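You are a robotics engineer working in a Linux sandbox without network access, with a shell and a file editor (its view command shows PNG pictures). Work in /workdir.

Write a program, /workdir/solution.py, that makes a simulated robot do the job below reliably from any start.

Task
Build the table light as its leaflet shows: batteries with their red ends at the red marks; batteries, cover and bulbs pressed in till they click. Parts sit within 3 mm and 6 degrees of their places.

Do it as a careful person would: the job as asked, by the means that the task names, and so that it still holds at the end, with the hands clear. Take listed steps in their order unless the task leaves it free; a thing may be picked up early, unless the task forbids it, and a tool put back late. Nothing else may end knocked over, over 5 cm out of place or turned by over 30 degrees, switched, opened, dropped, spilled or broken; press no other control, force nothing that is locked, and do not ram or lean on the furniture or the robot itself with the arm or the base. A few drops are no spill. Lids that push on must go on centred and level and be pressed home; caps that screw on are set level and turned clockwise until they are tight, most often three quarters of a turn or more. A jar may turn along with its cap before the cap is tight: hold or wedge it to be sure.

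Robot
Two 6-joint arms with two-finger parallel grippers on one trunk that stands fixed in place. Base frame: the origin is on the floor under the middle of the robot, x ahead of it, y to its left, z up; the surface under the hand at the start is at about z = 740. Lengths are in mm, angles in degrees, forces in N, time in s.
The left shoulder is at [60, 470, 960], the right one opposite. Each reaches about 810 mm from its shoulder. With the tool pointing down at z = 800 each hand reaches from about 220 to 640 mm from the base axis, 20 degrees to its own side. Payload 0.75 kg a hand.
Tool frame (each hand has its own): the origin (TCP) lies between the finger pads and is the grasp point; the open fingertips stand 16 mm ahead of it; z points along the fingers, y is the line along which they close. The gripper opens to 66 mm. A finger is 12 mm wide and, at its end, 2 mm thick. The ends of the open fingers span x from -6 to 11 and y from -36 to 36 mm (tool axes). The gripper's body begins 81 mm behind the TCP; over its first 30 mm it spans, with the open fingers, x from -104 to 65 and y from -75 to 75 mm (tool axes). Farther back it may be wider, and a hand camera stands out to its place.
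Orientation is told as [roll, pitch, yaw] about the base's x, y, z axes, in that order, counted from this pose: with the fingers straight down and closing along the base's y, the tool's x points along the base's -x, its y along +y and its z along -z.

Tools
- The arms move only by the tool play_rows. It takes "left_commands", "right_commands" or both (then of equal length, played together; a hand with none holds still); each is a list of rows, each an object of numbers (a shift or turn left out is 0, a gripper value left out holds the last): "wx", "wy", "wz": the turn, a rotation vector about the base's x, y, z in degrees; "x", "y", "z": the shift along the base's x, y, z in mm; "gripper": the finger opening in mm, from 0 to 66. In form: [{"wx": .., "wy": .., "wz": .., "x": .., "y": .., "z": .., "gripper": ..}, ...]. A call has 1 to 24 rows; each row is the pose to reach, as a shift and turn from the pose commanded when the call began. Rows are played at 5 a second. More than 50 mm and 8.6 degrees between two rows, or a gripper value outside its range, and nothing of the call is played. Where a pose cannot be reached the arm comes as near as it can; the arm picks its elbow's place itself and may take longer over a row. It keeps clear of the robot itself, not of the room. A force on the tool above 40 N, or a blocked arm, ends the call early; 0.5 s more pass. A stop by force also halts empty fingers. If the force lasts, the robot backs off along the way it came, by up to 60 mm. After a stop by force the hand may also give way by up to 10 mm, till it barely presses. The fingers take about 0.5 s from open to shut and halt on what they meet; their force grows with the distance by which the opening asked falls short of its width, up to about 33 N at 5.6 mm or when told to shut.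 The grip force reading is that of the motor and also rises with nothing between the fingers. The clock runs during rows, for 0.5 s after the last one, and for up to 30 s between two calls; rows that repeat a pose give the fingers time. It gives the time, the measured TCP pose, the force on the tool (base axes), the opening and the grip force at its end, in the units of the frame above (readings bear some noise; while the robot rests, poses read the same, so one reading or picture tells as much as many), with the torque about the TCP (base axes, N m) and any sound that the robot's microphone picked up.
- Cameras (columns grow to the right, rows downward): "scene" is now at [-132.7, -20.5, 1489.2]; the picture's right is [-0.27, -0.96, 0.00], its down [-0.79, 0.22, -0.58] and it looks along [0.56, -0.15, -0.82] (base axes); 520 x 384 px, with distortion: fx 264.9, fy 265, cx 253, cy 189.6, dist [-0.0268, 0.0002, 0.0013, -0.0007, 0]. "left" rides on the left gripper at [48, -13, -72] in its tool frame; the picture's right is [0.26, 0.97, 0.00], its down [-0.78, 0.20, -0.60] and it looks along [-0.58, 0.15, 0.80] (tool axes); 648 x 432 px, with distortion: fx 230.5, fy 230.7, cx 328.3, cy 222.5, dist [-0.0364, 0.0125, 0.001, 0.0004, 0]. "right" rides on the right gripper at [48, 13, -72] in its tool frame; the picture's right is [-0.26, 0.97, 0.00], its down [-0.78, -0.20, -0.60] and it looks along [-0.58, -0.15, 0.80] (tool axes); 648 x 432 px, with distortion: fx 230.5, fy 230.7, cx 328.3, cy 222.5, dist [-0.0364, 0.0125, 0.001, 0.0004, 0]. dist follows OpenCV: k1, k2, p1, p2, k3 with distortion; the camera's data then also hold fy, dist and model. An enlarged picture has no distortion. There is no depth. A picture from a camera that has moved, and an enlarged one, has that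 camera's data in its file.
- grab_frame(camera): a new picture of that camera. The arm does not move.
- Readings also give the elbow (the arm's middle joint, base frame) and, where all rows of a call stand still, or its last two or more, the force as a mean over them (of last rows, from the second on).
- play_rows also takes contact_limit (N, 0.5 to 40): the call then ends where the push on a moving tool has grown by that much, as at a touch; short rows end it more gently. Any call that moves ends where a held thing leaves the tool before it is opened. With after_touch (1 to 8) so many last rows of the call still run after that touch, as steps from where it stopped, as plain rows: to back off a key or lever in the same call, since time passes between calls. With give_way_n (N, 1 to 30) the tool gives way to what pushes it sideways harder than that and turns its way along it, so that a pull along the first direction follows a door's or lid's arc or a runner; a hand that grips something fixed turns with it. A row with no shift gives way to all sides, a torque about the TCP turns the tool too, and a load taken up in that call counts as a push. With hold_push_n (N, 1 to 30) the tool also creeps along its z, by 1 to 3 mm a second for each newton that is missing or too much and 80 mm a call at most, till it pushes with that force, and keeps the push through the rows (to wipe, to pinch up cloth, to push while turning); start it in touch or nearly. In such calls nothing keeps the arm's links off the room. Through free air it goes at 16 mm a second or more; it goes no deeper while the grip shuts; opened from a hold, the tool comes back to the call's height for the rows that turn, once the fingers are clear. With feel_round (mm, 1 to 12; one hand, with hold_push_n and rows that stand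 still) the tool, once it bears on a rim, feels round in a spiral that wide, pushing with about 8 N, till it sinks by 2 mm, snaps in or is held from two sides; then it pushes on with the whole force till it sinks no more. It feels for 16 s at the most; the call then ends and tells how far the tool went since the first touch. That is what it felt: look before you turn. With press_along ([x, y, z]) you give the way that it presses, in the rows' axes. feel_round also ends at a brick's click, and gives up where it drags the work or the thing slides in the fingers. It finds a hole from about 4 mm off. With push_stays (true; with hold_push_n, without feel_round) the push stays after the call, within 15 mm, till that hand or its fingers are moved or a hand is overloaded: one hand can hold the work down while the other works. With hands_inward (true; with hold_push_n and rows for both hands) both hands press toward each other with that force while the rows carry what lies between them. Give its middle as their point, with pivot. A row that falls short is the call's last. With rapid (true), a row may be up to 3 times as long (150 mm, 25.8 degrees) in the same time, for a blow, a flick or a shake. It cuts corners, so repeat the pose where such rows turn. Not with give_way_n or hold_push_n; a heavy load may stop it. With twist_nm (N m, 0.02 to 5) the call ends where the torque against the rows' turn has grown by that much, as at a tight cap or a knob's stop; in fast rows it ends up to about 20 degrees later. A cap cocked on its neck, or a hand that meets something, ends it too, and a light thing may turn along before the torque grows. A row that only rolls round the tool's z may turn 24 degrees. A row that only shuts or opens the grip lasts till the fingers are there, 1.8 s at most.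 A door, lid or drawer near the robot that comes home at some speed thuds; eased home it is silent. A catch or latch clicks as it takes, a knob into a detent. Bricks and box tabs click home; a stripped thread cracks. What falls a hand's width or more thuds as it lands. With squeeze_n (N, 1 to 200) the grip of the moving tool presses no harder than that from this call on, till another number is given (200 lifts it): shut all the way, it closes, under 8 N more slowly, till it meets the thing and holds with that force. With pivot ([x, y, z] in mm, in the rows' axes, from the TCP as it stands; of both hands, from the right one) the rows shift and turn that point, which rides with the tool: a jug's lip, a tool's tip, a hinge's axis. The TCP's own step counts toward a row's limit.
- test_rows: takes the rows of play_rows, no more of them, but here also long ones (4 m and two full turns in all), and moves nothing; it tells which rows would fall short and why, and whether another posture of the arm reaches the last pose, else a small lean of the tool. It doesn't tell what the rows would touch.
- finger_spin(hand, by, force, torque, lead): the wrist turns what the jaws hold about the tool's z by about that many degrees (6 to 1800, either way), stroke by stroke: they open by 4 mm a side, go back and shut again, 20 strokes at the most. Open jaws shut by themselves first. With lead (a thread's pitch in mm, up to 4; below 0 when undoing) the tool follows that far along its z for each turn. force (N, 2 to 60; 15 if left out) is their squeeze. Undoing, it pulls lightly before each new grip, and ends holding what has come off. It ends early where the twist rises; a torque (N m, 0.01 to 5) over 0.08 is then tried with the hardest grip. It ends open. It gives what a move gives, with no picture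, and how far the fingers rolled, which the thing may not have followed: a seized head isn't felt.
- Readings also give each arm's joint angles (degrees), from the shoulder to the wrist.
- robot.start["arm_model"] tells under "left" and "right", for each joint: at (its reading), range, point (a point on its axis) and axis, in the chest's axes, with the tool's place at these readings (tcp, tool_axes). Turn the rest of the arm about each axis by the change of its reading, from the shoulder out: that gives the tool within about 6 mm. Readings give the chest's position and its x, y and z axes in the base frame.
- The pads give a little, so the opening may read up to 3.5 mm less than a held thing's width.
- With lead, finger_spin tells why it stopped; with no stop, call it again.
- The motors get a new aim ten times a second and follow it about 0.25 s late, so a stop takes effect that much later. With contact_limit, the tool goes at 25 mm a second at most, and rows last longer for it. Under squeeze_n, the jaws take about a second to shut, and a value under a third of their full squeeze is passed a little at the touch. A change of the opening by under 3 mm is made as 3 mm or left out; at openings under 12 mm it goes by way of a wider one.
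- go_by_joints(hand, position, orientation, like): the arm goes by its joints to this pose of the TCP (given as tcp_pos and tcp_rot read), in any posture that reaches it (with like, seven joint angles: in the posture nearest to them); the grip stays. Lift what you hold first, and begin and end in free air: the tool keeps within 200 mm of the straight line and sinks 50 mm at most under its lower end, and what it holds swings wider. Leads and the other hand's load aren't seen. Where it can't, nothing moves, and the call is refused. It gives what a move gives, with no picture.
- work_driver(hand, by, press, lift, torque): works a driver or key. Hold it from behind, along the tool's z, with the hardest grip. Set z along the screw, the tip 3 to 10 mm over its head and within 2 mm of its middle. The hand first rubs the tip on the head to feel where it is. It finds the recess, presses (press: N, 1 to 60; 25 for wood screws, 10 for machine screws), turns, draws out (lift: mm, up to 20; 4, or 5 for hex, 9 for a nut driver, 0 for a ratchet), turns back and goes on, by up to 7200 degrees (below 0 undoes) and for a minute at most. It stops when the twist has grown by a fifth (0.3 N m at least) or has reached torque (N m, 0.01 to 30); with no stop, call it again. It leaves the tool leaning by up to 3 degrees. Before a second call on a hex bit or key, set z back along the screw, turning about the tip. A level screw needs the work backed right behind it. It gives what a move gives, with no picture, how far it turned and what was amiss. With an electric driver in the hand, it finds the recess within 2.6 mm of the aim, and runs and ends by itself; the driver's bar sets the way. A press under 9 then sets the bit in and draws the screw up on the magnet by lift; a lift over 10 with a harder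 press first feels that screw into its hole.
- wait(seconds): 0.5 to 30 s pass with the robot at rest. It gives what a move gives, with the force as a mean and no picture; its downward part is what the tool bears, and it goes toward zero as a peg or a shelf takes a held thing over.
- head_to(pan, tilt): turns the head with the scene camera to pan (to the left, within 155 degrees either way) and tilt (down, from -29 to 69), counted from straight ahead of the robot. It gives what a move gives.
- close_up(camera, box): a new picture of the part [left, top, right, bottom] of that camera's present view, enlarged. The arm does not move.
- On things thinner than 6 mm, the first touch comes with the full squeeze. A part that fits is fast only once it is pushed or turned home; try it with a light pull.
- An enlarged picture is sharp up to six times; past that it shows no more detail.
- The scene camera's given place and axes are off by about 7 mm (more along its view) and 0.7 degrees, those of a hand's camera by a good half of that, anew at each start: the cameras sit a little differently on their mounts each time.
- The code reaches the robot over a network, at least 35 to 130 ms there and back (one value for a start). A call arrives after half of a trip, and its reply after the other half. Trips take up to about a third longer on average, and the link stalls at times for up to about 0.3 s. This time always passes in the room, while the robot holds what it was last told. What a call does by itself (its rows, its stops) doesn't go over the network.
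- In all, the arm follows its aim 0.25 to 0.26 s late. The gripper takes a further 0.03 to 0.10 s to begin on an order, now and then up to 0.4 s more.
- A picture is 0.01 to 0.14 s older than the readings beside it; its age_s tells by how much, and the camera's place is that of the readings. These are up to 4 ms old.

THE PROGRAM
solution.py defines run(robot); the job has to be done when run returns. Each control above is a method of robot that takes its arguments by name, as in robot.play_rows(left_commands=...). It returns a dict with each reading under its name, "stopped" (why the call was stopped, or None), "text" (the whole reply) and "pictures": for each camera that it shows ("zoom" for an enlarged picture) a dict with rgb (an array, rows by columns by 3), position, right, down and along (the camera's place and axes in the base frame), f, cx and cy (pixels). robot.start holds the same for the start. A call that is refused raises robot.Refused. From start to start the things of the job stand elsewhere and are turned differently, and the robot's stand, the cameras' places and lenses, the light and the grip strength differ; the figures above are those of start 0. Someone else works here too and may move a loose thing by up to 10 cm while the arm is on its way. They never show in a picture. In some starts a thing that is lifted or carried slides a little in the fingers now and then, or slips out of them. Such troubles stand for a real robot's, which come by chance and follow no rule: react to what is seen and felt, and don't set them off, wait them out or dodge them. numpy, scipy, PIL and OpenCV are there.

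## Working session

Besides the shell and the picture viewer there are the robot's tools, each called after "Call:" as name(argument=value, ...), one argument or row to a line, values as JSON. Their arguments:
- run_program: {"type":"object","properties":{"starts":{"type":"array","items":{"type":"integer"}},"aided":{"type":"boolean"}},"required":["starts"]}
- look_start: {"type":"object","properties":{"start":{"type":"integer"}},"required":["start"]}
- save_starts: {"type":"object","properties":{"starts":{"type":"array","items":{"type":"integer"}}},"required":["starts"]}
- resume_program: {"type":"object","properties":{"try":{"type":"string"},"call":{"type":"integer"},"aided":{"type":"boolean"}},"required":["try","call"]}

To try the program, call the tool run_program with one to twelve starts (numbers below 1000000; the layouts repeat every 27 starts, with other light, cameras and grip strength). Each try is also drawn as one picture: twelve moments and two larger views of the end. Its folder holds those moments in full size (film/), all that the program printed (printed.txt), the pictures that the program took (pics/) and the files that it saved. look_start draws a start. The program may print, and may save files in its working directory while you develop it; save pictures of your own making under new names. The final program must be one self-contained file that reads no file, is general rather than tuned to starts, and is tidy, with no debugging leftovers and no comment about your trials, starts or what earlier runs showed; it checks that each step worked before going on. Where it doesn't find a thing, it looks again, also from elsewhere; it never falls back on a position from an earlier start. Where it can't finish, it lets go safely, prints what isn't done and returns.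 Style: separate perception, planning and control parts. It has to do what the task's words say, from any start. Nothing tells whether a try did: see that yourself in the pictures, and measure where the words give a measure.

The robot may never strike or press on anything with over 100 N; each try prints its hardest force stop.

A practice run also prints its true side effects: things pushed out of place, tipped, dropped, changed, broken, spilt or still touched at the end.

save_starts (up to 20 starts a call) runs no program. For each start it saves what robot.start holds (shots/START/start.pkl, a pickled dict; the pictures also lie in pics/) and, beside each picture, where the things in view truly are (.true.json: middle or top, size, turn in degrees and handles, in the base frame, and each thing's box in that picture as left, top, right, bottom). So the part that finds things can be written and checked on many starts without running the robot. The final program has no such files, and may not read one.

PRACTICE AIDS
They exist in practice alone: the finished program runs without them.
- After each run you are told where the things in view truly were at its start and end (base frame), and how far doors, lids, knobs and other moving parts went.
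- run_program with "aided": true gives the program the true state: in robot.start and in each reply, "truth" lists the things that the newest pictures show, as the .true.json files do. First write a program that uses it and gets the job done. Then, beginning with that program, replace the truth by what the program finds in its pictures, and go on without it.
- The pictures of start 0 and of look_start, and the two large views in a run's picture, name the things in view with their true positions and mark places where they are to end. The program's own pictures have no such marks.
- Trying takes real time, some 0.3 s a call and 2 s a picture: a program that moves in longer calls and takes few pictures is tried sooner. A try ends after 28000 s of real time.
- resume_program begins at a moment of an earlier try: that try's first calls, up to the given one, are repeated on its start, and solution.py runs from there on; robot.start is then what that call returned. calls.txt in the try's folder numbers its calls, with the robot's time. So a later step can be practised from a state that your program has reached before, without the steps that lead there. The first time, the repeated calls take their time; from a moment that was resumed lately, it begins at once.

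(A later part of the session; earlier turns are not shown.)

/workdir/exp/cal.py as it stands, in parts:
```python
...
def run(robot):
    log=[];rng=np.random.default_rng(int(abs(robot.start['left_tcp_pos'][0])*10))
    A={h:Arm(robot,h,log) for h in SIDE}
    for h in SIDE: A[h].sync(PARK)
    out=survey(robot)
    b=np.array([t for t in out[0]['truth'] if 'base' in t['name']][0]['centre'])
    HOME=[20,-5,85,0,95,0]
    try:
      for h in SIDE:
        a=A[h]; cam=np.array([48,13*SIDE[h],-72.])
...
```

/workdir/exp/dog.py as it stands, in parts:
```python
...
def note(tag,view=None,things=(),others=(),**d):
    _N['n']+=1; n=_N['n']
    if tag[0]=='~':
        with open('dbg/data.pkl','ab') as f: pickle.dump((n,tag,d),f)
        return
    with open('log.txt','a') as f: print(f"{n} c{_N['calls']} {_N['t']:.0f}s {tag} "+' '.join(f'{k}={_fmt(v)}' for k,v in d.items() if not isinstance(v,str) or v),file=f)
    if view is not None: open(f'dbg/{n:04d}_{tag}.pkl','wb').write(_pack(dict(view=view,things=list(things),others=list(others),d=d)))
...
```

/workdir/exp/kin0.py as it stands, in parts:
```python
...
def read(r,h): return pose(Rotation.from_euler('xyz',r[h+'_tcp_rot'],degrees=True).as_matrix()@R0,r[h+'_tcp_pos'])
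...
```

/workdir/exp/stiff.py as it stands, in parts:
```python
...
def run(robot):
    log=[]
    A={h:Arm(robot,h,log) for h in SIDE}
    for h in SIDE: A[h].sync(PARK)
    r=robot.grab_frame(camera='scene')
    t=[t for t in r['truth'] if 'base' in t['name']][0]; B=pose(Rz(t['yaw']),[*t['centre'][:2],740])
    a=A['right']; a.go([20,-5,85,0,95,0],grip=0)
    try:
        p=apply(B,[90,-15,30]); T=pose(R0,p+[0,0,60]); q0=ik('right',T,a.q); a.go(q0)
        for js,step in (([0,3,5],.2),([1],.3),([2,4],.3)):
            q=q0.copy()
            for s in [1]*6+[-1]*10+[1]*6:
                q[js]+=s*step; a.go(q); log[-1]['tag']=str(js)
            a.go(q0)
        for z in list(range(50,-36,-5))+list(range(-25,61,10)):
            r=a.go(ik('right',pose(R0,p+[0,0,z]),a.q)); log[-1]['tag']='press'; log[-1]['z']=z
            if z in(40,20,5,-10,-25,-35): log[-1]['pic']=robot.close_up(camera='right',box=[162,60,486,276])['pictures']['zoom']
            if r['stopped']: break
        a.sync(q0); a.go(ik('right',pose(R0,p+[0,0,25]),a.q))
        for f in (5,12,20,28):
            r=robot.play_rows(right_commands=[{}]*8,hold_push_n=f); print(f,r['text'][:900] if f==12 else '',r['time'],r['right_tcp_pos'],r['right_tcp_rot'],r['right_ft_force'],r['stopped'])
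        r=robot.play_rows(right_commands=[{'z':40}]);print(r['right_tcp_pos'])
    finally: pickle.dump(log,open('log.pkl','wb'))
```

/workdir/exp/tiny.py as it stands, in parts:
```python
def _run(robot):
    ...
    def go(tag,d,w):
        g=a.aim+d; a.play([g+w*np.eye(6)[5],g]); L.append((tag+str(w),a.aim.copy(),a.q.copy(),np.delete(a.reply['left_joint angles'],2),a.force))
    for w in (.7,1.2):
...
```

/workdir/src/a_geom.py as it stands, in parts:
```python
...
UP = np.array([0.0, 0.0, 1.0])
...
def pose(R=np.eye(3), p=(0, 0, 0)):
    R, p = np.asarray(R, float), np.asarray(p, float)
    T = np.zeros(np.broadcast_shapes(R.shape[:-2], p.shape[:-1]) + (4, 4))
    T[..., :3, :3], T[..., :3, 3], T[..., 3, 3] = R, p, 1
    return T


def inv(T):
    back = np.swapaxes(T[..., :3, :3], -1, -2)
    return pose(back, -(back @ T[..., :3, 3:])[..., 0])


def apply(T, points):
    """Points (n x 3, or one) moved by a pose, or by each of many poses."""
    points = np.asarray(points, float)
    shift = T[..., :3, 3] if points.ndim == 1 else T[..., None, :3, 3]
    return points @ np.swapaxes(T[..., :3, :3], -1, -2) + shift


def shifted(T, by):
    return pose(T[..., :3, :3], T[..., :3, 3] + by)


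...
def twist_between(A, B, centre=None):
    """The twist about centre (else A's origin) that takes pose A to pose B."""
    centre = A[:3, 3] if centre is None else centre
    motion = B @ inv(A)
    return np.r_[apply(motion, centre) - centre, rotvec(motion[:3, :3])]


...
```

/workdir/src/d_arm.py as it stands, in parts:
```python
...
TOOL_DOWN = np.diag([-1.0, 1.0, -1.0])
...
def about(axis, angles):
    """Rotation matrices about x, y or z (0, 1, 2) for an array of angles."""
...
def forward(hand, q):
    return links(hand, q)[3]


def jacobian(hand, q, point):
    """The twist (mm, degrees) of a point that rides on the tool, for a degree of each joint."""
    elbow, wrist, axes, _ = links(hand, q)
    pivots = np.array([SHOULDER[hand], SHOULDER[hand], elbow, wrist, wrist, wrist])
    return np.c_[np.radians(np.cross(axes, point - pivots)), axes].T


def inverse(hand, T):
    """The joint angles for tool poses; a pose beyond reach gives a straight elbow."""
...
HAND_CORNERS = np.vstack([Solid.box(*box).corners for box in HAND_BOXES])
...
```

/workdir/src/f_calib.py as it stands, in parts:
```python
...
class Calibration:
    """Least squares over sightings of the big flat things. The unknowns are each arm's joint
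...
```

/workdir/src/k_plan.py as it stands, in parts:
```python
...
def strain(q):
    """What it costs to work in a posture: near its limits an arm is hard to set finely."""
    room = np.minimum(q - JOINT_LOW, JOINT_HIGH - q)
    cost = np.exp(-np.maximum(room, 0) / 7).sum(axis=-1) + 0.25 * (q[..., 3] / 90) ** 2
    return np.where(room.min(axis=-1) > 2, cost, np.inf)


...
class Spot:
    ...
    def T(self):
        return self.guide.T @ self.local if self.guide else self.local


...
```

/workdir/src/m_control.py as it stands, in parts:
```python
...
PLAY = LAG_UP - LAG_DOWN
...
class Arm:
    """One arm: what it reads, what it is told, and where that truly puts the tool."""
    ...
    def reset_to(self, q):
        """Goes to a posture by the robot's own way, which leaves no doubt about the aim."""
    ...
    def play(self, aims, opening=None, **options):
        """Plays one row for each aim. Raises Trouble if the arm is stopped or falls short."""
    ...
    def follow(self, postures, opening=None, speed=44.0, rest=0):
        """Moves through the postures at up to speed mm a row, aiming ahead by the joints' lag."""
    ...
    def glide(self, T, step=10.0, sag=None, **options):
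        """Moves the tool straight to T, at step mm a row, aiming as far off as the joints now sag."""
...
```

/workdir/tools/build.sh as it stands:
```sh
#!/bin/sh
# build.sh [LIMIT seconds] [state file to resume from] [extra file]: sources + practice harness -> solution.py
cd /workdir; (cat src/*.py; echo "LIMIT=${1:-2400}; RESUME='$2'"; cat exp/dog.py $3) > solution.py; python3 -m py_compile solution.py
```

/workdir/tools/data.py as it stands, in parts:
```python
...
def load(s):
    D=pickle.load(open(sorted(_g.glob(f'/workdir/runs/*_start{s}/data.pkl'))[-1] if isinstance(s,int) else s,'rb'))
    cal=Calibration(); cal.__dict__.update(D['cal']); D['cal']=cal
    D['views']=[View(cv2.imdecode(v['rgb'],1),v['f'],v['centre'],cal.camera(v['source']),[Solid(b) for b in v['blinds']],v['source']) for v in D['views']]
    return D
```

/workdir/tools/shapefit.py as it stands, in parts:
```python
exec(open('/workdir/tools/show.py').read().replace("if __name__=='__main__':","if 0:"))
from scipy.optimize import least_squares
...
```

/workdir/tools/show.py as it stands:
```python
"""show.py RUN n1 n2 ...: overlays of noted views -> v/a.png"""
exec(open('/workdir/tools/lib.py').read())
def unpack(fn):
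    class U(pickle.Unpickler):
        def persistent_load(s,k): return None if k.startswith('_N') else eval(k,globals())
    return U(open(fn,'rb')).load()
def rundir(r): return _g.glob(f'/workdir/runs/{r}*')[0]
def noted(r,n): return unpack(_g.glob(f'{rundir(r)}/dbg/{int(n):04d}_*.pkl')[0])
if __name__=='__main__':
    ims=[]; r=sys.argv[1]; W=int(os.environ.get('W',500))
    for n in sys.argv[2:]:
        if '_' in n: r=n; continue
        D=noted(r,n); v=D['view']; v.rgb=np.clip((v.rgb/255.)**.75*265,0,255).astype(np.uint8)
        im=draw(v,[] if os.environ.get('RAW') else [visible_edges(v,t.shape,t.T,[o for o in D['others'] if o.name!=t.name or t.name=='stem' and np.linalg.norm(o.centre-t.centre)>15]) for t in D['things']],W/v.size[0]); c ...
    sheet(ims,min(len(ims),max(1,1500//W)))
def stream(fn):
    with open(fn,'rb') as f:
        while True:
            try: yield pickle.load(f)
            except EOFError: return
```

```bash
cd /workdir && cat > /tmp/t3.py <<'E'
exec(open('/workdir/tools/show.py').read().replace("__name__=='__main__'","False"))
np.set_printoptions(precision=2,suppress=True,linewidth=250,formatter={'float':lambda x:f'{x:5.2f}' if abs(x)>1e-9 else '    .'})
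L=pickle.load(open(rundir('017')+'/L.pkl','rb'))
for l in L[:30]:
    tag,a,q,raw=l[:4]
    print(f'{tag:8s}','lag',a-q,'rawlag',a-raw,'q-raw',q-raw)
C=list(stream(rundir('017')+'/dbg/calls.pkl'))
for c in C[15:26]: print(c[3]['time'],c[3]['left_tcp_pos'],c[3]['left_tcp_rot'],c[3]['left_joint angles'],c[3]['left_elbow'],c[3]['left_wrist_torque'],c[3]['right_tcp_rot'])
E
python3 /tmp/t3.py
```

```text
zero0.7  lag [ 0.00 -0.69 -0.65  0.03 -0.16 -0.06] rawlag [    . -0.70 -0.70     . -0.20     .] q-raw [-0.00 -0.01 -0.05 -0.03 -0.04  0.06]
zero0.7  lag [ 0.01 -0.69 -0.64  0.04 -0.16 -0.06] rawlag [    . -0.70 -0.70     . -0.20     .] q-raw [-0.01 -0.01 -0.06 -0.04 -0.04  0.06]
pre0.7   lag [ 0.02 -0.51 -0.62  0.04 -0.18 -0.21] rawlag [    . -0.50 -0.60     . -0.20 -0.20] q-raw [-0.02  0.01  0.02 -0.04 -0.02  0.01]
up1_0.7  lag [ 0.01 -0.56 -0.68 -0.00 -0.35 -0.26] rawlag [    . -0.58 -0.60     . -0.40 -0.20] q-raw [-0.01 -0.02  0.08  0.00 -0.05  0.06]
up1_0.7  lag [ 0.01 -0.52 -0.65  0.02 -0.15 -0.26] rawlag [    . -0.56 -0.60     . -0.20 -0.20] q-raw [-0.01 -0.04  0.05 -0.02 -0.05  0.06]
up1_0.7  lag [ 0.01 -0.40 -0.68  0.01  0.07 -0.24] rawlag [    . -0.44 -0.60     .     . -0.20] q-raw [-0.01 -0.04  0.08 -0.01 -0.07  0.04]
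up1_0.7  lag [ 0.01 -0.31 -0.63 -0.02  0.20 -0.23] rawlag [    . -0.32 -0.60     .  0.20 -0.20] q-raw [-0.01 -0.01  0.03  0.02  0.00  0.03]
up1_0.7  lag [ 0.02 -0.56 -0.57 -0.03 -0.15 -0.20] rawlag [    . -0.50 -0.60 -0.10 -0.20 -0.20] q-raw [-0.02  0.06 -0.03 -0.07 -0.05  0.00]
up1_0.7  lag [ 0.02 -0.57 -0.58 -0.06 -0.16 -0.18] rawlag [    . -0.58 -0.60 -0.10 -0.20 -0.20] q-raw [-0.02 -0.01 -0.02 -0.04 -0.04 -0.02]
dn1_0.7  lag [ 0.03 -0.89 -0.51  0.09 -0.23 -0.23] rawlag [    . -0.88 -0.50  0.10 -0.20 -0.20] q-raw [-0.03  0.01  0.01  0.01  0.03  0.03]
dn1_0.7  lag [ 0.04 -1.22 -0.45  0.23 -0.30 -0.36] rawlag [    . -1.18 -0.40  0.20 -0.30 -0.30] q-raw [-0.04  0.04  0.05 -0.03 -0.00  0.06]
dn1_0.7  lag [ 0.01 -1.49 -0.48 -0.08 -0.24 -0.17] rawlag [    . -1.48 -0.40 -0.10 -0.20 -0.10] q-raw [-0.01  0.01  0.08 -0.02  0.04  0.07]
dn1_0.7  lag [ 0.01 -1.79 -0.45 -0.08 -0.28 -0.17] rawlag [    . -1.78 -0.40 -0.10 -0.30 -0.10] q-raw [-0.01  0.01  0.05 -0.02 -0.02  0.07]
dn1_0.7  lag [ 0.01 -2.02 -0.43 -0.02 -0.00 -0.22] rawlag [    . -2.08 -0.40     .     . -0.20] q-raw [-0.01 -0.06  0.03  0.02  0.00  0.02]
dn1_0.7  lag [-0.02 -2.31 -0.41  0.06 -0.40 -0.27] rawlag [    . -2.28 -0.40     . -0.40 -0.20] q-raw [ 0.02  0.03  0.01 -0.06  0.00  0.07]
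dn1_0.7  lag [ 0.02 -2.02 -0.39  0.01  0.16 -0.17] rawlag [    . -1.98 -0.40     .  0.10 -0.10] q-raw [-0.02  0.04 -0.01 -0.01 -0.06  0.07]
pre0.7   lag [ 0.03 -1.97 -0.28 -0.03  0.28 -0.20] rawlag [    . -1.98 -0.30     .  0.30 -0.20] q-raw [-0.03 -0.01 -0.02  0.03  0.02 -0.00]
up2_0.7  lag [-0.01 -1.95 -0.21  0.21 -0.16 -0.33] rawlag [    . -1.98 -0.18  0.20 -0.20 -0.30] q-raw [ 0.01 -0.03  0.03 -0.01 -0.04  0.03]
up2_0.7  lag [-0.01 -1.87 -0.22  0.20  0.11 -0.31] rawlag [    . -1.88 -0.16  0.20  0.10 -0.30] q-raw [ 0.01 -0.01  0.06 -0.00 -0.01  0.01]
up2_0.7  lag [ 0.00 -1.93  0.02  0.08 -0.30 -0.26] rawlag [    . -1.88 -0.04  0.10 -0.30 -0.20] q-raw [-0.00  0.05 -0.06  0.02 -0.00  0.06]
up2_0.7  lag [ 0.03 -1.88 -0.48  0.14  0.43 -0.46] rawlag [    . -1.88 -0.42  0.10  0.40 -0.40] q-raw [-0.03  0.00  0.06 -0.04 -0.03  0.06]
up2_0.7  lag [ 0.01 -1.85 -0.37 -0.00 -0.11 -0.35] rawlag [    . -1.88 -0.40     . -0.10 -0.30] q-raw [-0.01 -0.03 -0.03  0.00  0.01  0.05]
up2_0.7  lag [-0.00 -1.83 -0.26  0.06 -0.08 -0.38] rawlag [    . -1.88 -0.28     . -0.10 -0.30] q-raw [ 0.00 -0.05 -0.02 -0.06 -0.02  0.08]
dn2_0.7  lag [-0.01 -1.82 -0.54  0.05 -0.22 -0.31] rawlag [    . -1.78 -0.58     . -0.20 -0.30] q-raw [ 0.01  0.04 -0.04 -0.05  0.02  0.01]
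dn2_0.7  lag [-0.01 -1.83 -0.82 -0.07 -0.07 -0.25] rawlag [    . -1.78 -0.88 -0.10 -0.10 -0.20] q-raw [ 0.01  0.05 -0.06 -0.03 -0.03  0.05]
dn2_0.7  lag [ 0.02 -1.77 -1.05  0.07  0.03 -0.20] rawlag [    . -1.78 -1.08  0.10     . -0.20] q-raw [-0.02 -0.01 -0.03  0.03 -0.03 -0.00]
dn2_0.7  lag [-0.03 -1.73 -0.63  0.03 -0.46 -0.24] rawlag [    . -1.78 -0.58     . -0.50 -0.20] q-raw [ 0.03 -0.05  0.05 -0.03 -0.04  0.04]
dn2_0.7  lag [-0.02 -1.77 -0.85  0.06 -0.28 -0.44] rawlag [    . -1.78 -0.88     . -0.30 -0.40] q-raw [ 0.02 -0.01 -0.03 -0.06 -0.02  0.04]
dn2_0.7  lag [-0.02 -1.75 -0.90 -0.09 -0.14 -0.20] rawlag [    . -1.78 -0.88 -0.10 -0.20 -0.10] q-raw [ 0.02 -0.03  0.02 -0.01 -0.06  0.10]
dn2_0.7  lag [-0.02 -1.74 -0.82  0.02 -0.18 -0.29] rawlag [    . -1.68 -0.88     . -0.20 -0.20] q-raw [ 0.02  0.06 -0.06 -0.02 -0.02  0.09]
16.0 [315.8, 18.3, 815.3] [-3.7, 8.2, 7.2] [57.0, 42.7, 0.0, 72.4, 10.0, 65.4, 60.2] [195.0, 263.1, 1140.1] [-0.06, -0.02, -0.03] [-1.0, 0.6, 0.1]
17.2 [318.0, 15.5, 820.7] [-4.8, 7.7, 7.1] [57.0, 42.1, 0.0, 72.4, 10.0, 64.9, 60.1] [194.0, 264.0, 1143.0] [-0.04, -0.02, 0.03] [-1.0, 0.6, 0.1]
18.1 [314.0, 21.6, 814.6] [-3.7, 8.3, 7.3] [57.0, 42.1, 0.0, 73.8, 10.0, 64.7, 60.2] [194.0, 264.0, 1143.0] [0.09, 0.07, 0.0] [-1.0, 0.6, 0.1]
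19.1 [313.2, 23.3, 814.5] [-3.2, 8.3, 7.3] [57.0, 42.1, 0.0, 73.8, 9.8, 65.2, 60.3] [194.0, 264.0, 1143.0] [0.07, 0.03, 0.0] [-1.0, 0.6, 0.1]
20.1 [313.5, 23.0, 814.6] [-3.4, 8.2, 7.3] [57.0, 42.0, 0.0, 73.9, 9.8, 64.9, 60.3] [194.0, 264.0, 1143.0] [0.04, 0.0, -0.03] [-1.0, 0.6, 0.1]
21.1 [312.7, 23.5, 814.7] [-3.1, 8.5, 7.3] [57.0, 42.0, 0.0, 73.9, 9.9, 65.3, 60.2] [193.1, 264.1, 1142.9] [0.09, 0.02, 0.02] [-1.0, 0.6, 0.1]
22.1 [312.7, 24.6, 812.1] [-3.2, 8.3, 7.6] [57.0, 42.0, 0.0, 74.4, 9.9, 64.6, 60.4] [193.0, 264.8, 1143.1] [0.06, 0.02, 0.08] [-1.0, 0.6, 0.1]
23.1 [311.1, 25.7, 812.5] [-2.8, 8.7, 7.5] [57.0, 42.0, 0.0, 74.5, 10.0, 65.1, 60.3] [193.0, 264.8, 1143.1] [0.05, 0.04, 0.07] [-1.0, 0.6, 0.1]
24.0 [311.2, 25.7, 812.6] [-2.8, 8.6, 7.5] [57.0, 42.0, 0.0, 74.5, 10.0, 65.1, 60.3] [193.0, 264.8, 1143.1] [0.06, 0.04, 0.01] [-1.0, 0.6, 0.1]
25.0 [310.9, 25.9, 812.8] [-2.7, 8.7, 7.4] [57.0, 41.9, 0.0, 74.5, 10.0, 65.2, 60.3] [193.0, 264.8, 1143.1] [-0.06, -0.03, -0.01] [-1.0, 0.6, 0.1]
26.0 [311.0, 25.2, 812.8] [-2.9, 8.7, 7.4] [57.0, 41.9, 0.0, 74.5, 10.1, 65.1, 60.2] [193.0, 264.8, 1143.1] [0.04, 0.03, 0.1] [-1.0, 0.6, 0.1]
```

```bash
cd /workdir && cat > /tmp/t4.py <<'E'
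exec(open('/workdir/tools/show.py').read().replace("__name__=='__main__'","False"))
np.set_printoptions(precision=2,suppress=True,linewidth=250,formatter={'float':lambda x:f'{x:5.2f}' if abs(x)>1e-9 else '    .'})
L=pickle.load(open(rundir('016')+'/L.pkl','rb'))
C=list(stream(rundir('016')+'/dbg/calls.pkl'))[1:]
for l,c in list(zip(L,C))[14:44]+list(zip(L,C))[64:]:
    tag,a,q=l[:3]; r=c[3]
    J=jacobian('left',q,forward('left',q)[:3,3])
    tau=-(np.degrees(J[:3]).T@np.array(r['left_ft_force'])/1000+J[3:].T@np.array(r['left_wrist_torque']))
    print(f'{tag:6s}','lag',a-q,'tau',tau)
E
python3 /tmp/t4.py
```

```text
z      lag [-0.27 -0.80 -1.15  0.14  0.27 -0.09] tau [ 0.15 -0.93 -1.88  0.16 -1.07 -0.03]
z      lag [-0.29 -0.84 -1.18  0.20  0.38 -0.10] tau [-0.50 -0.84 -1.93 -0.06 -1.18 -0.03]
z      lag [-0.27 -0.89 -1.12  0.17  0.24 -0.08] tau [-0.24 -1.05 -2.26  0.09 -1.34 -0.01]
z      lag [-0.26 -0.92 -1.14  0.17  0.30 -0.07] tau [-0.38 -0.31 -1.20 -0.07 -0.83 -0.03]
r5     lag [-0.26 -0.83 -1.28  0.16  0.51 -0.06] tau [ 0.02 -0.77 -1.80  0.10 -1.07 -0.02]
r5     lag [-0.29 -0.75 -1.02  0.06  0.11 -0.02] tau [-0.82 -1.48 -2.37 -0.10 -1.29 -0.05]
r5     lag [-0.29 -0.65 -1.17  0.05  0.33 -0.01] tau [ 0.11 -0.32 -0.82  0.07 -0.55 -0.07]
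r5     lag [-0.27 -0.64 -0.82  0.06 -0.29  0.03] tau [-0.50 -0.53 -2.27 -0.05 -1.59 -0.02]
r5     lag [-0.27 -0.56 -0.97  0.05 -0.08  0.04] tau [-0.37 -0.49 -2.03 -0.03 -1.42 -0.01]
r5     lag [-0.25 -0.44 -1.17  0.01  0.22  0.08] tau [-0.14 -0.52 -1.82  0.07 -1.22 -0.03]
r5     lag [-0.25 -0.35 -1.34  0.00  0.46  0.09] tau [-0.37 -0.40 -1.84 -0.04 -1.33 -0.04]
r5     lag [-0.25 -0.36 -1.34  0.02  0.19  0.08] tau [ 0.14 -1.01 -2.63  0.18 -1.66 -0.03]
r5     lag [-0.25 -0.27 -1.48  0.02  0.40  0.09] tau [-0.37 -0.64 -2.27 -0.04 -1.56 -0.06]
r5     lag [-0.24 -0.40 -1.26 -0.01  0.10  0.09] tau [-0.86 -1.03 -2.23 -0.12 -1.38  0.07]
r5     lag [-0.24 -0.26 -1.49  0.01  0.43  0.10] tau [-0.01 -0.73 -2.20  0.20 -1.47  0.06]
r5     lag [-0.21 -0.45 -1.05  0.00 -0.00  0.09] tau [-0.32 -0.77 -2.44  0.01 -1.64 -0.04]
r5     lag [-0.20 -0.39 -1.18  0.00  0.20  0.10] tau [-0.08 -0.29 -1.81  0.02 -1.35 -0.05]
r5     lag [-0.21 -0.50 -0.90 -0.01 -0.10  0.05] tau [-0.15 -1.06 -2.46  0.14 -1.54  0.05]
r5     lag [-0.19 -0.40 -1.09 -0.04  0.18  0.09] tau [-0.51 -1.01 -2.40  0.03 -1.53  0.06]
r5     lag [-0.20 -0.30 -1.26 -0.03  0.41  0.09] tau [-0.39 -0.56 -1.90  0.07 -1.31  0.05]
wz     lag [-0.21 -0.44 -1.08  0.03  0.05  0.23] tau [-0.46 -0.88 -2.59  0.06 -1.74  0.04]
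wz     lag [-0.20 -0.50 -0.95  0.02 -0.07  0.36] tau [ 0.01 -0.50 -2.02  0.11 -1.44  0.02]
wz     lag [-0.19 -0.54 -0.87  0.02 -0.12  0.55] tau [ 0.00 -0.21 -1.60  0.11 -1.23  0.04]
wz     lag [-0.20 -0.84 -0.53 -0.01 -0.46  0.24] tau [-0.49 -0.30 -2.00 -0.03 -1.50  0.05]
wz     lag [-0.22 -0.86 -0.48  0.05 -0.49  0.41] tau [-0.38 -0.64 -2.10  0.03 -1.44  0.06]
wz     lag [-0.18 -0.90 -0.40  0.13  0.01  0.23] tau [-0.42  0.19 -0.08 -0.14 -0.20  0.05]
wz     lag [-0.18 -0.93 -0.37  0.13 -0.03  0.43] tau [ 0.16  0.14  0.05  0.06 -0.03  0.06]
wz     lag [-0.17 -0.97 -0.30  0.13 -0.24  0.13] tau [ 0.02  0.24 -0.38  0.04 -0.41  0.06]
wz     lag [-0.17 -1.00 -0.26  0.13 -0.28  0.32] tau [ 0.06 -0.15 -0.39  0.06 -0.21  0.05]
wz     lag [-0.15 -1.02 -0.23  0.12 -0.32  0.46] tau [-0.35 -0.09 -0.84 -0.05 -0.67  0.03]
loopr  lag [ 0.16 -1.43  0.10  0.20 -0.18  0.15] tau [ 0.40  0.46  1.51  0.09  1.08  0.05]
loopr  lag [ 0.15 -1.59  0.50  0.13 -0.68  0.13] tau [-0.12  0.95  1.75 -0.17  1.04 -0.01]
loopr  lag [ 0.14 -1.60 -0.18  0.17  0.10 -0.08] tau [ 0.38  0.39  1.72  0.02  1.25 -0.01]
loopr  lag [ 0.15 -1.60 -0.15  0.14 -0.07 -0.08] tau [ 0.10  0.90  2.39 -0.18  1.64 -0.03]
loopr  lag [ 0.16 -1.61 -0.05 -0.14 -0.25  0.01] tau [ 0.12  0.43  1.57 -0.04  1.12  0.00]
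loopr  lag [ 0.15 -1.62 -0.23 -0.11  0.08  0.01] tau [ 0.24  0.94  2.35 -0.12  1.57 -0.05]
far    lag [ 0.14 -2.05 -1.27 -0.13  0.28  0.40] tau [ 0.27 -1.63 -1.05  0.19 -0.10  0.06]
far    lag [ 0.13 -0.68 -0.44  0.00  0.25 -0.03] tau [ 0.01  0.98  1.09 -0.11  0.44 -0.04]
far    lag [ 0.13 -1.88 -1.85 -0.17  0.74  0.45] tau [ 0.27 -1.24 -0.66  0.15  0.08  0.01]
far    lag [ 0.15 -0.53 -0.35 -0.01  0.09  0.05] tau [ 0.07  0.97  0.80 -0.02  0.22 -0.01]
far    lag [ 0.11 -1.89 -1.11 -0.14  0.22  0.43] tau [-0.07 -1.72 -1.26  0.07 -0.25  0.04]
far    lag [ 0.14 -0.52  0.03 -0.00 -0.08 -0.00] tau [-0.13  1.06  1.09 -0.13  0.40 -0.04]
```

```bash
cd /workdir && cat > /tmp/t5.py <<'E'
exec(open('/workdir/tools/show.py').read().replace("__name__=='__main__'","False"))
np.set_printoptions(precision=2,suppress=True,linewidth=250,formatter={'float':lambda x:f'{x:5.2f}' if abs(x)>1e-9 else '    .'})
for r in ('018','019'):
  for n,tag,d in stream(rundir(r)+'/dbg/data.pkl'):
    if tag=='~travel': print(r,d['hand'][0],d['q'].round().astype(int),'lag',d['lag'],'sl',d['slack'].round(0).astype(int),'err',d['q']-d['goal'])
E
python3 /tmp/t5.py; cat exp/stiff.py | head -40; sed -n 1,60p src/j_room.py
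```

```text
018 l [ 47   3  84 -20  93 -98] lag [-0.06 -0.41 -0.65 -0.51 -0.30 -0.24] sl [ 1  1 -1 -1 -1 -1] err [ 0.31  0.06 -0.55  0.31  0.10 -0.11]
018 l [ 24  52  42  45 103  51] lag [-0.06 -0.15 -1.85  0.32  0.39  0.61] sl [-1  1 -1  1  1  1] err [-0.24 -0.20  0.65 -0.07 -0.19 -0.21]
018 l [-9 22 76 32 89 59] lag [ 0.34 -1.67 -0.08  0.14 -0.31  0.15] sl [-1 -1  1 -1 -1  1] err [-0.64  0.07  0.03 -0.34  0.11  0.25]
018 l [ 36 -21 117   2  85  10] lag [ 0.23 -0.48 -0.15 -0.07 -0.33 -0.24] sl [ 1 -1  1 -1 -1 -1] err [ 0.02 -1.12  0.10 -0.13  0.13 -0.11]
018 l [ 75  23  87 -27  67  35] lag [-0.26 -0.01 -1.51 -0.35 -0.02  0.13] sl [ 1  1 -1 -1 -1  1] err [ 0.51 -0.34  0.31  0.15 -0.18  0.27]
018 l [  8  18  72  16 102  55] lag [ 0.36 -1.98 -0.58  0.41 -0.05  0.63] sl [-1 -1 -1  1  1  1] err [-0.66  0.38 -0.62 -0.16  0.25 -0.23]
018 r [ 26  25  50  10 108  77] lag [-0.18  0.12 -2.21 -0.07  0.76  0.31] sl [ 1  1 -1  1  1  1] err [ 0.43 -0.47  1.01  0.32 -0.56  0.09]
018 r [ 26  60  28  45 104 -89] lag [-0.17 -0.76 -0.56  0.40  0.09 -0.16] sl [-1  1 -1  1 -1 -1] err [-0.13  0.41 -0.64 -0.15 -0.29 -0.19]
018 r [  43   -1  106  -23   54 -139] lag [ 0.13 -1.56  0.15 -0.20 -0.25 -0.50] sl [ 1 -1  1 -1 -1 -1] err [ 0.12 -0.04 -0.20  0.00  0.05  0.15]
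018 r [ 89 -24 128 -29  76 -97] lag [ 0.16 -1.20  0.28 -0.50  0.28  0.33] sl [ 1 -1  1 -1  1  1] err [ 0.09 -0.40 -0.33  0.30 -0.08  0.07]
018 r [  64   10  103  -12   40 -121] lag [-0.53 -0.15 -1.71  0.42  0.18 -0.79] sl [-1  1 -1  1 -1 -1] err [ 0.23 -0.20  0.51 -0.17 -0.38  0.44]
018 r [  69  -17  124  -35   63 -134] lag [-0.14 -1.75  0.61 -0.39 -0.04 -0.61] sl [ 1 -1  1 -1  1 -1] err [ 0.39  0.15 -0.66  0.19  0.24  0.26]
018 l [ 22  -9 122  24  78 -10] lag [ 0.15 -0.03 -0.00  0.15 -0.13 -0.21] sl [ 1  1  1  1 -1 -1] err [ 0.10 -0.32 -0.05  0.10 -0.07 -0.14]
018 r [ 38   2 110  25  71  77] lag [ 0.04 -0.10 -0.91  0.22 -0.28  0.21] sl [ 1  1 -1  1 -1  1] err [ 0.21 -0.25 -0.29  0.03  0.08  0.19]
018 l [ 28  12 101  24  75  -6] lag [-0.47 -0.31 -0.98  0.38  0.08 -0.70] sl [ 1  1 -1  1 -1 -1] err [ 0.72 -0.04 -0.22 -0.13 -0.28  0.35]
018 l [ 24  53  52   2  76 124] lag [-0.32 -0.49 -1.19 -0.17  0.13  0.20] sl [-1  1 -1 -1  1  1] err [ 0.02  0.14 -0.01 -0.03  0.07  0.20]
019 l [ 24  53  52   2  76 124] lag [-0.30 -0.42 -1.35  0.00  0.17  0.27] sl [-1  1 -1 -1  1  1] err [ 0.00  0.07  0.15 -0.20  0.03  0.13]
019 l [ 24  53  54   3  74 123] lag [-0.35 -2.09 -0.38  0.17  0.22 -0.33] sl [-1 -1  1  1 -1 -1] err [ 0.05  0.49  0.33  0.08 -0.42 -0.02]
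019 l [58 41 73  1 70 74] lag [-0.08 -2.14  0.28 -0.10 -0.40 -0.53] sl [ 1 -1  1 -1 -1 -1] err [ 0.33  0.54 -0.33 -0.10  0.20  0.18]
019 l [ 13  53  55   3  74 120] lag [ 0.40 -0.48 -0.15 -0.05  0.05  0.46] sl [-1  1  1  1 -1  1] err [-0.70  0.13  0.10  0.30 -0.25 -0.06]
019 l [ 14  53  55   2  74 120] lag [ 0.23 -1.72  0.10 -0.06  0.11  0.35] sl [ 1 -1  1 -1  1  1] err [ 0.02  0.58 -0.15 -0.14  0.09  0.05]
019 l [  52   42   72    1   67 -112] lag [ 0.28 -2.03 -0.20 -0.05 -0.10 -0.11] sl [ 1 -1  1 -1 -1 -1] err [-0.03  0.43  0.15 -0.15 -0.10 -0.24]
019 r [ 48  30  96  -9  52 -80] lag [ 0.06 -0.33 -1.00 -0.17 -0.31 -0.37] sl [ 1  1 -1 -1 -1 -1] err [ 0.19 -0.02 -0.20 -0.03  0.11  0.02]
019 r [ 48  30  96  -9  52 -81] lag [-0.32 -0.34 -1.04  0.28  0.51 -0.25] sl [-1  1 -1  1  1 -1] err [ 0.16 -0.01 -0.06 -0.03 -0.31 -0.10]
019 r [  63   51   54   -5   67 -133] lag [ 0.10 -0.88  0.40 -0.08 -0.45  0.08] sl [ 1  1  1 -1 -1  1] err [ 0.15  0.53 -0.45 -0.08  0.25  0.32]
019 l [ 30  36  83 -24  69 108] lag [-0.08 -0.24 -1.66 -0.09  0.44  0.33] sl [ 1  1 -1 -1 -1  1] err [ 0.33 -0.11  0.46 -0.11 -0.64  0.07]
019 l [ 30  37  81 -23  71 110] lag [-0.14 -0.32 -1.38 -0.01  0.24  0.33] sl [-1  1 -1  1  1  1] err [-0.16 -0.03  0.18  0.26 -0.04  0.07]
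019 l [ 58  36  81  30  53 -67] lag [ 0.17 -0.25 -0.07  0.52 -0.54 -0.33] sl [ 1  1  1  1 -1 -1] err [ 0.08 -0.10  0.02 -0.27  0.34 -0.02]
LIMIT=700
def run(robot):
    log=[]
    A={h:Arm(robot,h,log) for h in SIDE}
    for h in SIDE: A[h].sync(PARK)
    r=robot.grab_frame(camera='scene')
    t=[t for t in r['truth'] if 'base' in t['name']][0]; B=pose(Rz(t['yaw']),[*t['centre'][:2],740])
    a=A['right']; a.go([20,-5,85,0,95,0],grip=0)
    try:
        p=apply(B,[90,-15,30]); T=pose(R0,p+[0,0,60]); q0=ik('right',T,a.q); a.go(q0)
        for js,step in (([0,3,5],.2),([1],.3),([2,4],.3)):
            q=q0.copy()
            for s in [1]*6+[-1]*10+[1]*6:
                q[js]+=s*step; a.go(q); log[-1]['tag']=str(js)
            a.go(q0)
        for z in list(range(50,-36,-5))+list(range(-25,61,10)):
            r=a.go(ik('right',pose(R0,p+[0,0,z]),a.q)); log[-1]['tag']='press'; log[-1]['z']=z
            if z in(40,20,5,-10,-25,-35): log[-1]['pic']=robot.close_up(camera='right',box=[162,60,486,276])['pictures']['zoom']
            if r['stopped']: break
        a.sync(q0); a.go(ik('right',pose(R0,p+[0,0,25]),a.q))
        for f in (5,12,20,28):
            r=robot.play_rows(right_commands=[{}]*8,hold_push_n=f); print(f,r['text'][:900] if f==12 else '',r['time'],r['right_tcp_pos'],r['right_tcp_rot'],r['right_ft_force'],r['stopped'])
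        r=robot.play_rows(right_commands=[{'z':40}]);print(r['right_tcp_pos'])
    finally: pickle.dump(log,open('log.pkl','wb'))


# ======================================================================================
# Planning, part 1: the room, and ways through it
# ======================================================================================

FAR = 40.0
HAND_PAD = 6.0
WRIST_RADIUS = 36.0
TRANSIT_ROOM = 18.0


def block(name, xs, ys, zs, T=np.eye(4), berth=0.0, care=1.0):
    return Thing(name, Blocks([], plain=[(xs, ys, zs)]), T, berth, care)


TABLE = block("table", (-200, 1200), (-1200, 1200), (TABLE_Z - 100, TABLE_Z), berth=-1.5, care=0.3)
TRUNK = block("trunk", (-300, 181), (-620, 620), (700, 858), berth=1.0, care=0.3)


def arm_points(arm, postures, opening, load=None):
    """Points over the hand, its wrist and a load (given in the tool frame) for each posture,
    and how far each point is to stay from things."""
    elbow, wrist, _, T = links(arm.hand, postures + arm.offsets)
    skin = gripper_skin(opening)
    pads = np.r_[np.zeros(2 * len(FINGER_SKIN)), np.full(len(HAND_SKIN), HAND_PAD)]
    if load is not None:
        skin, pads = np.vstack([skin, load]), np.r_[pads, np.zeros(len(load))]
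    forearm = wrist[:, None] + np.linspace(0, 0.6, 6)[:, None] * (elbow - wrist)[:, None]
    return np.concatenate([apply(T, skin), forearm], axis=1), np.r_[pads, np.full(6, WRIST_RADIUS)]


def gaps(points, pads, things):
    """For each set of points and each thing, the room between them beyond the thing's berth."""
    room = np.full((len(points), len(things)), FAR)
    lo, hi = points.min(axis=1) - WRIST_RADIUS, points.max(axis=1) + WRIST_RADIUS
    for k, thing in enumerate(things):
        corners = apply(thing.T, thing.corners)
        near_lo, near_hi = corners.min(axis=0) - FAR - thing.berth, corners.max(axis=0) + FAR + thing.berth
        sets = np.flatnonzero(np.all((hi > near_lo) & (lo < near_hi), axis=1))
        if len(sets):
            part = points[sets]
            i, j = np.nonzero(np.all((part > near_lo) & (part < near_hi), axis=2))
            np.minimum.at(room[:, k], sets[i], thing.distance(part[i, j]) - pads[j] - thing.berth)
    return room


def arm_gaps(arm, postures, opening, things, load=None):
    """The gaps of the hand in each posture. The robot keeps clear of its trunk by its own
    readings, so that gap is also taken as the robot reckons it."""
    room = gaps(*arm_points(arm, postures, opening, load), things)
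    if TRUNK in things:
        said = apply(forward(arm.hand, postures), gripper_skin(opening)[..., ::3, :])
        k = things.index(TRUNK)
        room[:, k] = np.minimum(room[:, k], gaps(said, np.full(said.shape[1], 3.0), [TRUNK])[:, 0])
    return room


def crowding(room, things):
    """What it costs to come so near to the things; without bound where one would be touched."""
```

```bash
cd /workdir
cat > exp/creep.py <<'E'
RANDOM=np.random.default_rng(0)
class Play:
    def __init__(self, lag, slack, count=300):
        self.width = PLAY * np.exp(0.25 * RANDOM.normal(size=(count, 6)))
        self.top = lag + self.width * np.clip((1 - slack) / 2 + 0.3 * RANDOM.normal(size=(count, 6)), 0, 1)
    def follows(self, lag, count=None):
        top=self.top[:count]
        return lag - np.clip(lag, top - self.width[:count], top)
    def learn(self, lag, moved):
        self.top += 0.04 * RANDOM.standard_t(3, size=self.top.shape)
        weights = (1 + ((self.follows(lag) - moved) / 0.06) ** 2) ** -3
        for j, weight in enumerate(weights.T):
            kept = RANDOM.choice(len(weight), len(weight), p=weight / weight.sum())
            self.top[:, j], self.width[:, j] = self.top[kept, j], self.width[kept, j]
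        lag = lag - moved
        self.top = np.clip(self.top, lag, lag + self.width)
def creep(a, play, point, goal, weights=np.array([1,1,.25])):
    centre = apply(a.tool, point); origin=forward(a.hand,a.aim)
    J = jacobian(a.hand, a.q + a.offsets, centre)[:3]
    K = np.linalg.inv(jacobian(a.hand, a.aim, origin[:3,3]))[:, :3]
    miss = shift = goal - centre
    for scatter in (5,2,.6,.2):
        shifts = shift + scatter * RANDOM.normal(size=(400,3)); shifts[0]=shift
        moves = play.follows((a.aim - a.q + shifts @ K.T)[:,None], 40)
        cost = (((miss - moves @ J.T) * weights)**2).sum(-1).mean(-1) + 0.0005*(shifts**2).sum(-1)
        shift = shifts[cost.argmin()]; pred=moves[cost.argmin()]
    n=int(np.linalg.norm(shift)/STEP)+1; q0=a.q; a0=a.aim
    a.play([inverse(a.hand,shifted(origin,shift*k/n)) for k in [*range(1,n+1),n]])
    play.learn(a.aim-q0,a.q-q0)
    left=apply(a.tool,point)-goal
    note('~creep',hand=a.hand,q=q0,aim=a0,da=a.aim-a0,dq=a.q-q0,pred=pred.mean(0),sd=pred.std(0),shift=shift,miss=miss,left=left,J=J)
    return left
def _run(robot):
    global STEP
    c=Calibration(); a=Arm(robot,'left',c); a.reset_to(np.array([40.,20,80,10,75,0])); rg=np.random.default_rng(1)
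    for k in range(24):
        STEP=(4,2)[k%2]
        for _ in range(1000):
            T=pose(about(2,rg.uniform(0,360))@about(1,-rg.uniform(0,55))@TOOL_DOWN,(rg.uniform(330,520),rg.uniform(-30,300),rg.uniform(890,910)))
            q=inverse('left',T)
            if strain(q)<.5 and apply(T,HAND_CORNERS)[:,2].min()>895: break
        a.follow([inverse('left',shifted(T,40*UP))],speed=90,rest=1)
        a.glide(shifted(T,18*UP))
        point=apply(inv(T),T[:3,3]+8*T[:3,2]-30*UP); goal=apply(T,point); play=Play(a.aim-a.q,a.slack); out=[apply(a.tool,point)-goal]
        for h in (11,7,4.5,3,2,-4):
            out.append(creep(a,play,point,goal+h*UP)+h*UP)
        note('T',q=q.round(),e=np.array([np.linalg.norm(o[:2]) for o in out]),z=np.array(out)[:,2],rot=twist_between(T,a.tool)[3:])
E
tools/build.sh 900 "" exp/creep.py && echo ok
```

```text
ok
```

Call:
run_program(
  starts=[8],
  aided=true,
)

```text
start 8: the program crashed; ended at 215 s after 154 calls; force stops 0; side effects: none; picture: runs/020_start8/film.png
truly, at the start (base frame, mm): table light base middle [356.0, 19.0, 761.0], turned -162.0 degrees; short stem middle [247.0, 172.0, 770.0], turned -43.0 degrees; red shade middle [224.0, -147.0, 764.0], turned -179.0 degrees; medium stem middle [432.0, 217.0, 765.0], turned -106.0 degrees; yellow shade middle [530.0, -211.0, 768.0], turned 111.0 degrees; tall stem middle [245.0, 407.0, 798.0], turned -180.0 degrees; green shade middle [404.0, -300.0, 768.0], turned 44.0 degrees; medium stem middle [221.0, 244.0, 780.0], turned 131.0 degrees; purple shade middle [474.0, -284.0, 768.0], turned -79.0 degrees; short stem middle [506.0, 298.0, 778.0], turned 163.0 degrees; blue shade middle [482.0, -117.0, 768.0], turned 89.0 degrees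; push-in bulb middle [397.0, 431.0, 755.0], turned -102.0 degrees; push-in bulb middle [307.0, 171.0, 747.0], turned 174.0 degrees; push-in bulb middle [399.0, 318.0, 755.0], turned -131.0 degrees; push-in bulb middle [533.0, 345.0, 755.0], turned -5.0 degrees; battery middle [599.0, 331.0, 747.0], turned 108.0 degrees
truly, at the end (base frame, mm): table light base middle [356.0, 19.0, 761.0], turned -162.0 degrees; short stem middle [247.0, 172.0, 770.0], turned -43.0 degrees; red shade middle [224.0, -147.0, 764.0], turned -179.0 degrees; medium stem middle [432.0, 217.0, 765.0], turned -106.0 degrees; yellow shade middle [530.0, -211.0, 768.0], turned 111.0 degrees; tall stem middle [245.0, 407.0, 798.0], turned -180.0 degrees; green shade middle [404.0, -300.0, 768.0], turned 44.0 degrees; medium stem middle [221.0, 244.0, 780.0], turned 131.0 degrees; purple shade middle [474.0, -284.0, 768.0], turned -79.0 degrees; short stem middle [506.0, 298.0, 778.0], turned 163.0 degrees; blue shade middle [482.0, -117.0, 768.0], turned 89.0 degrees; push-in bulb middle [397.0, 431.0, 755.0], turned -102.0 degrees; push-in bulb middle [307.0, 171.0, 747.0], turned 174.0 degrees; push-in bulb middle [399.0, 318.0, 755.0], turned -131.0 degrees; push-in bulb middle [533.0, 345.0, 755.0], turned -5.0 degrees; battery middle [599.0, 331.0, 747.0], turned 108.0 degrees
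Traceback (most recent call last):
  File "solution.py", line 2757, in run
    else: _run(robot)
          ~~~~^^^^^^^
  File "solution.py", line 2803, in _run
    a.follow([inverse('left',shifted(T,40*UP))],speed=90,rest=1)
    ~~~~~~~~^^^^^^^^^^^^^^^^^^^^^^^^^^^^^^^^^^^^^^^^^^^^^^^^^^^^
  File "solution.py", line 2139, in follow
    self.play([*aims, *[aims[-1]] * rest], opening, **({"rapid": True} if speed > 50 else {}))
    ~~~~~~~~~^^^^^^^^^^^^^^^^^^^^^^^^^^^^^^^^^^^^^^^^^^^^^^^^^^^^^^^^^^^^^^^^^^^^^^^^^^^^^^^^^
  File "solution.py", line 2124, in play
    raise Trouble(self.reply["stopped"] or short[0])
<run_path>.Trouble: left hand out of reach, approached as far as the arm can
```

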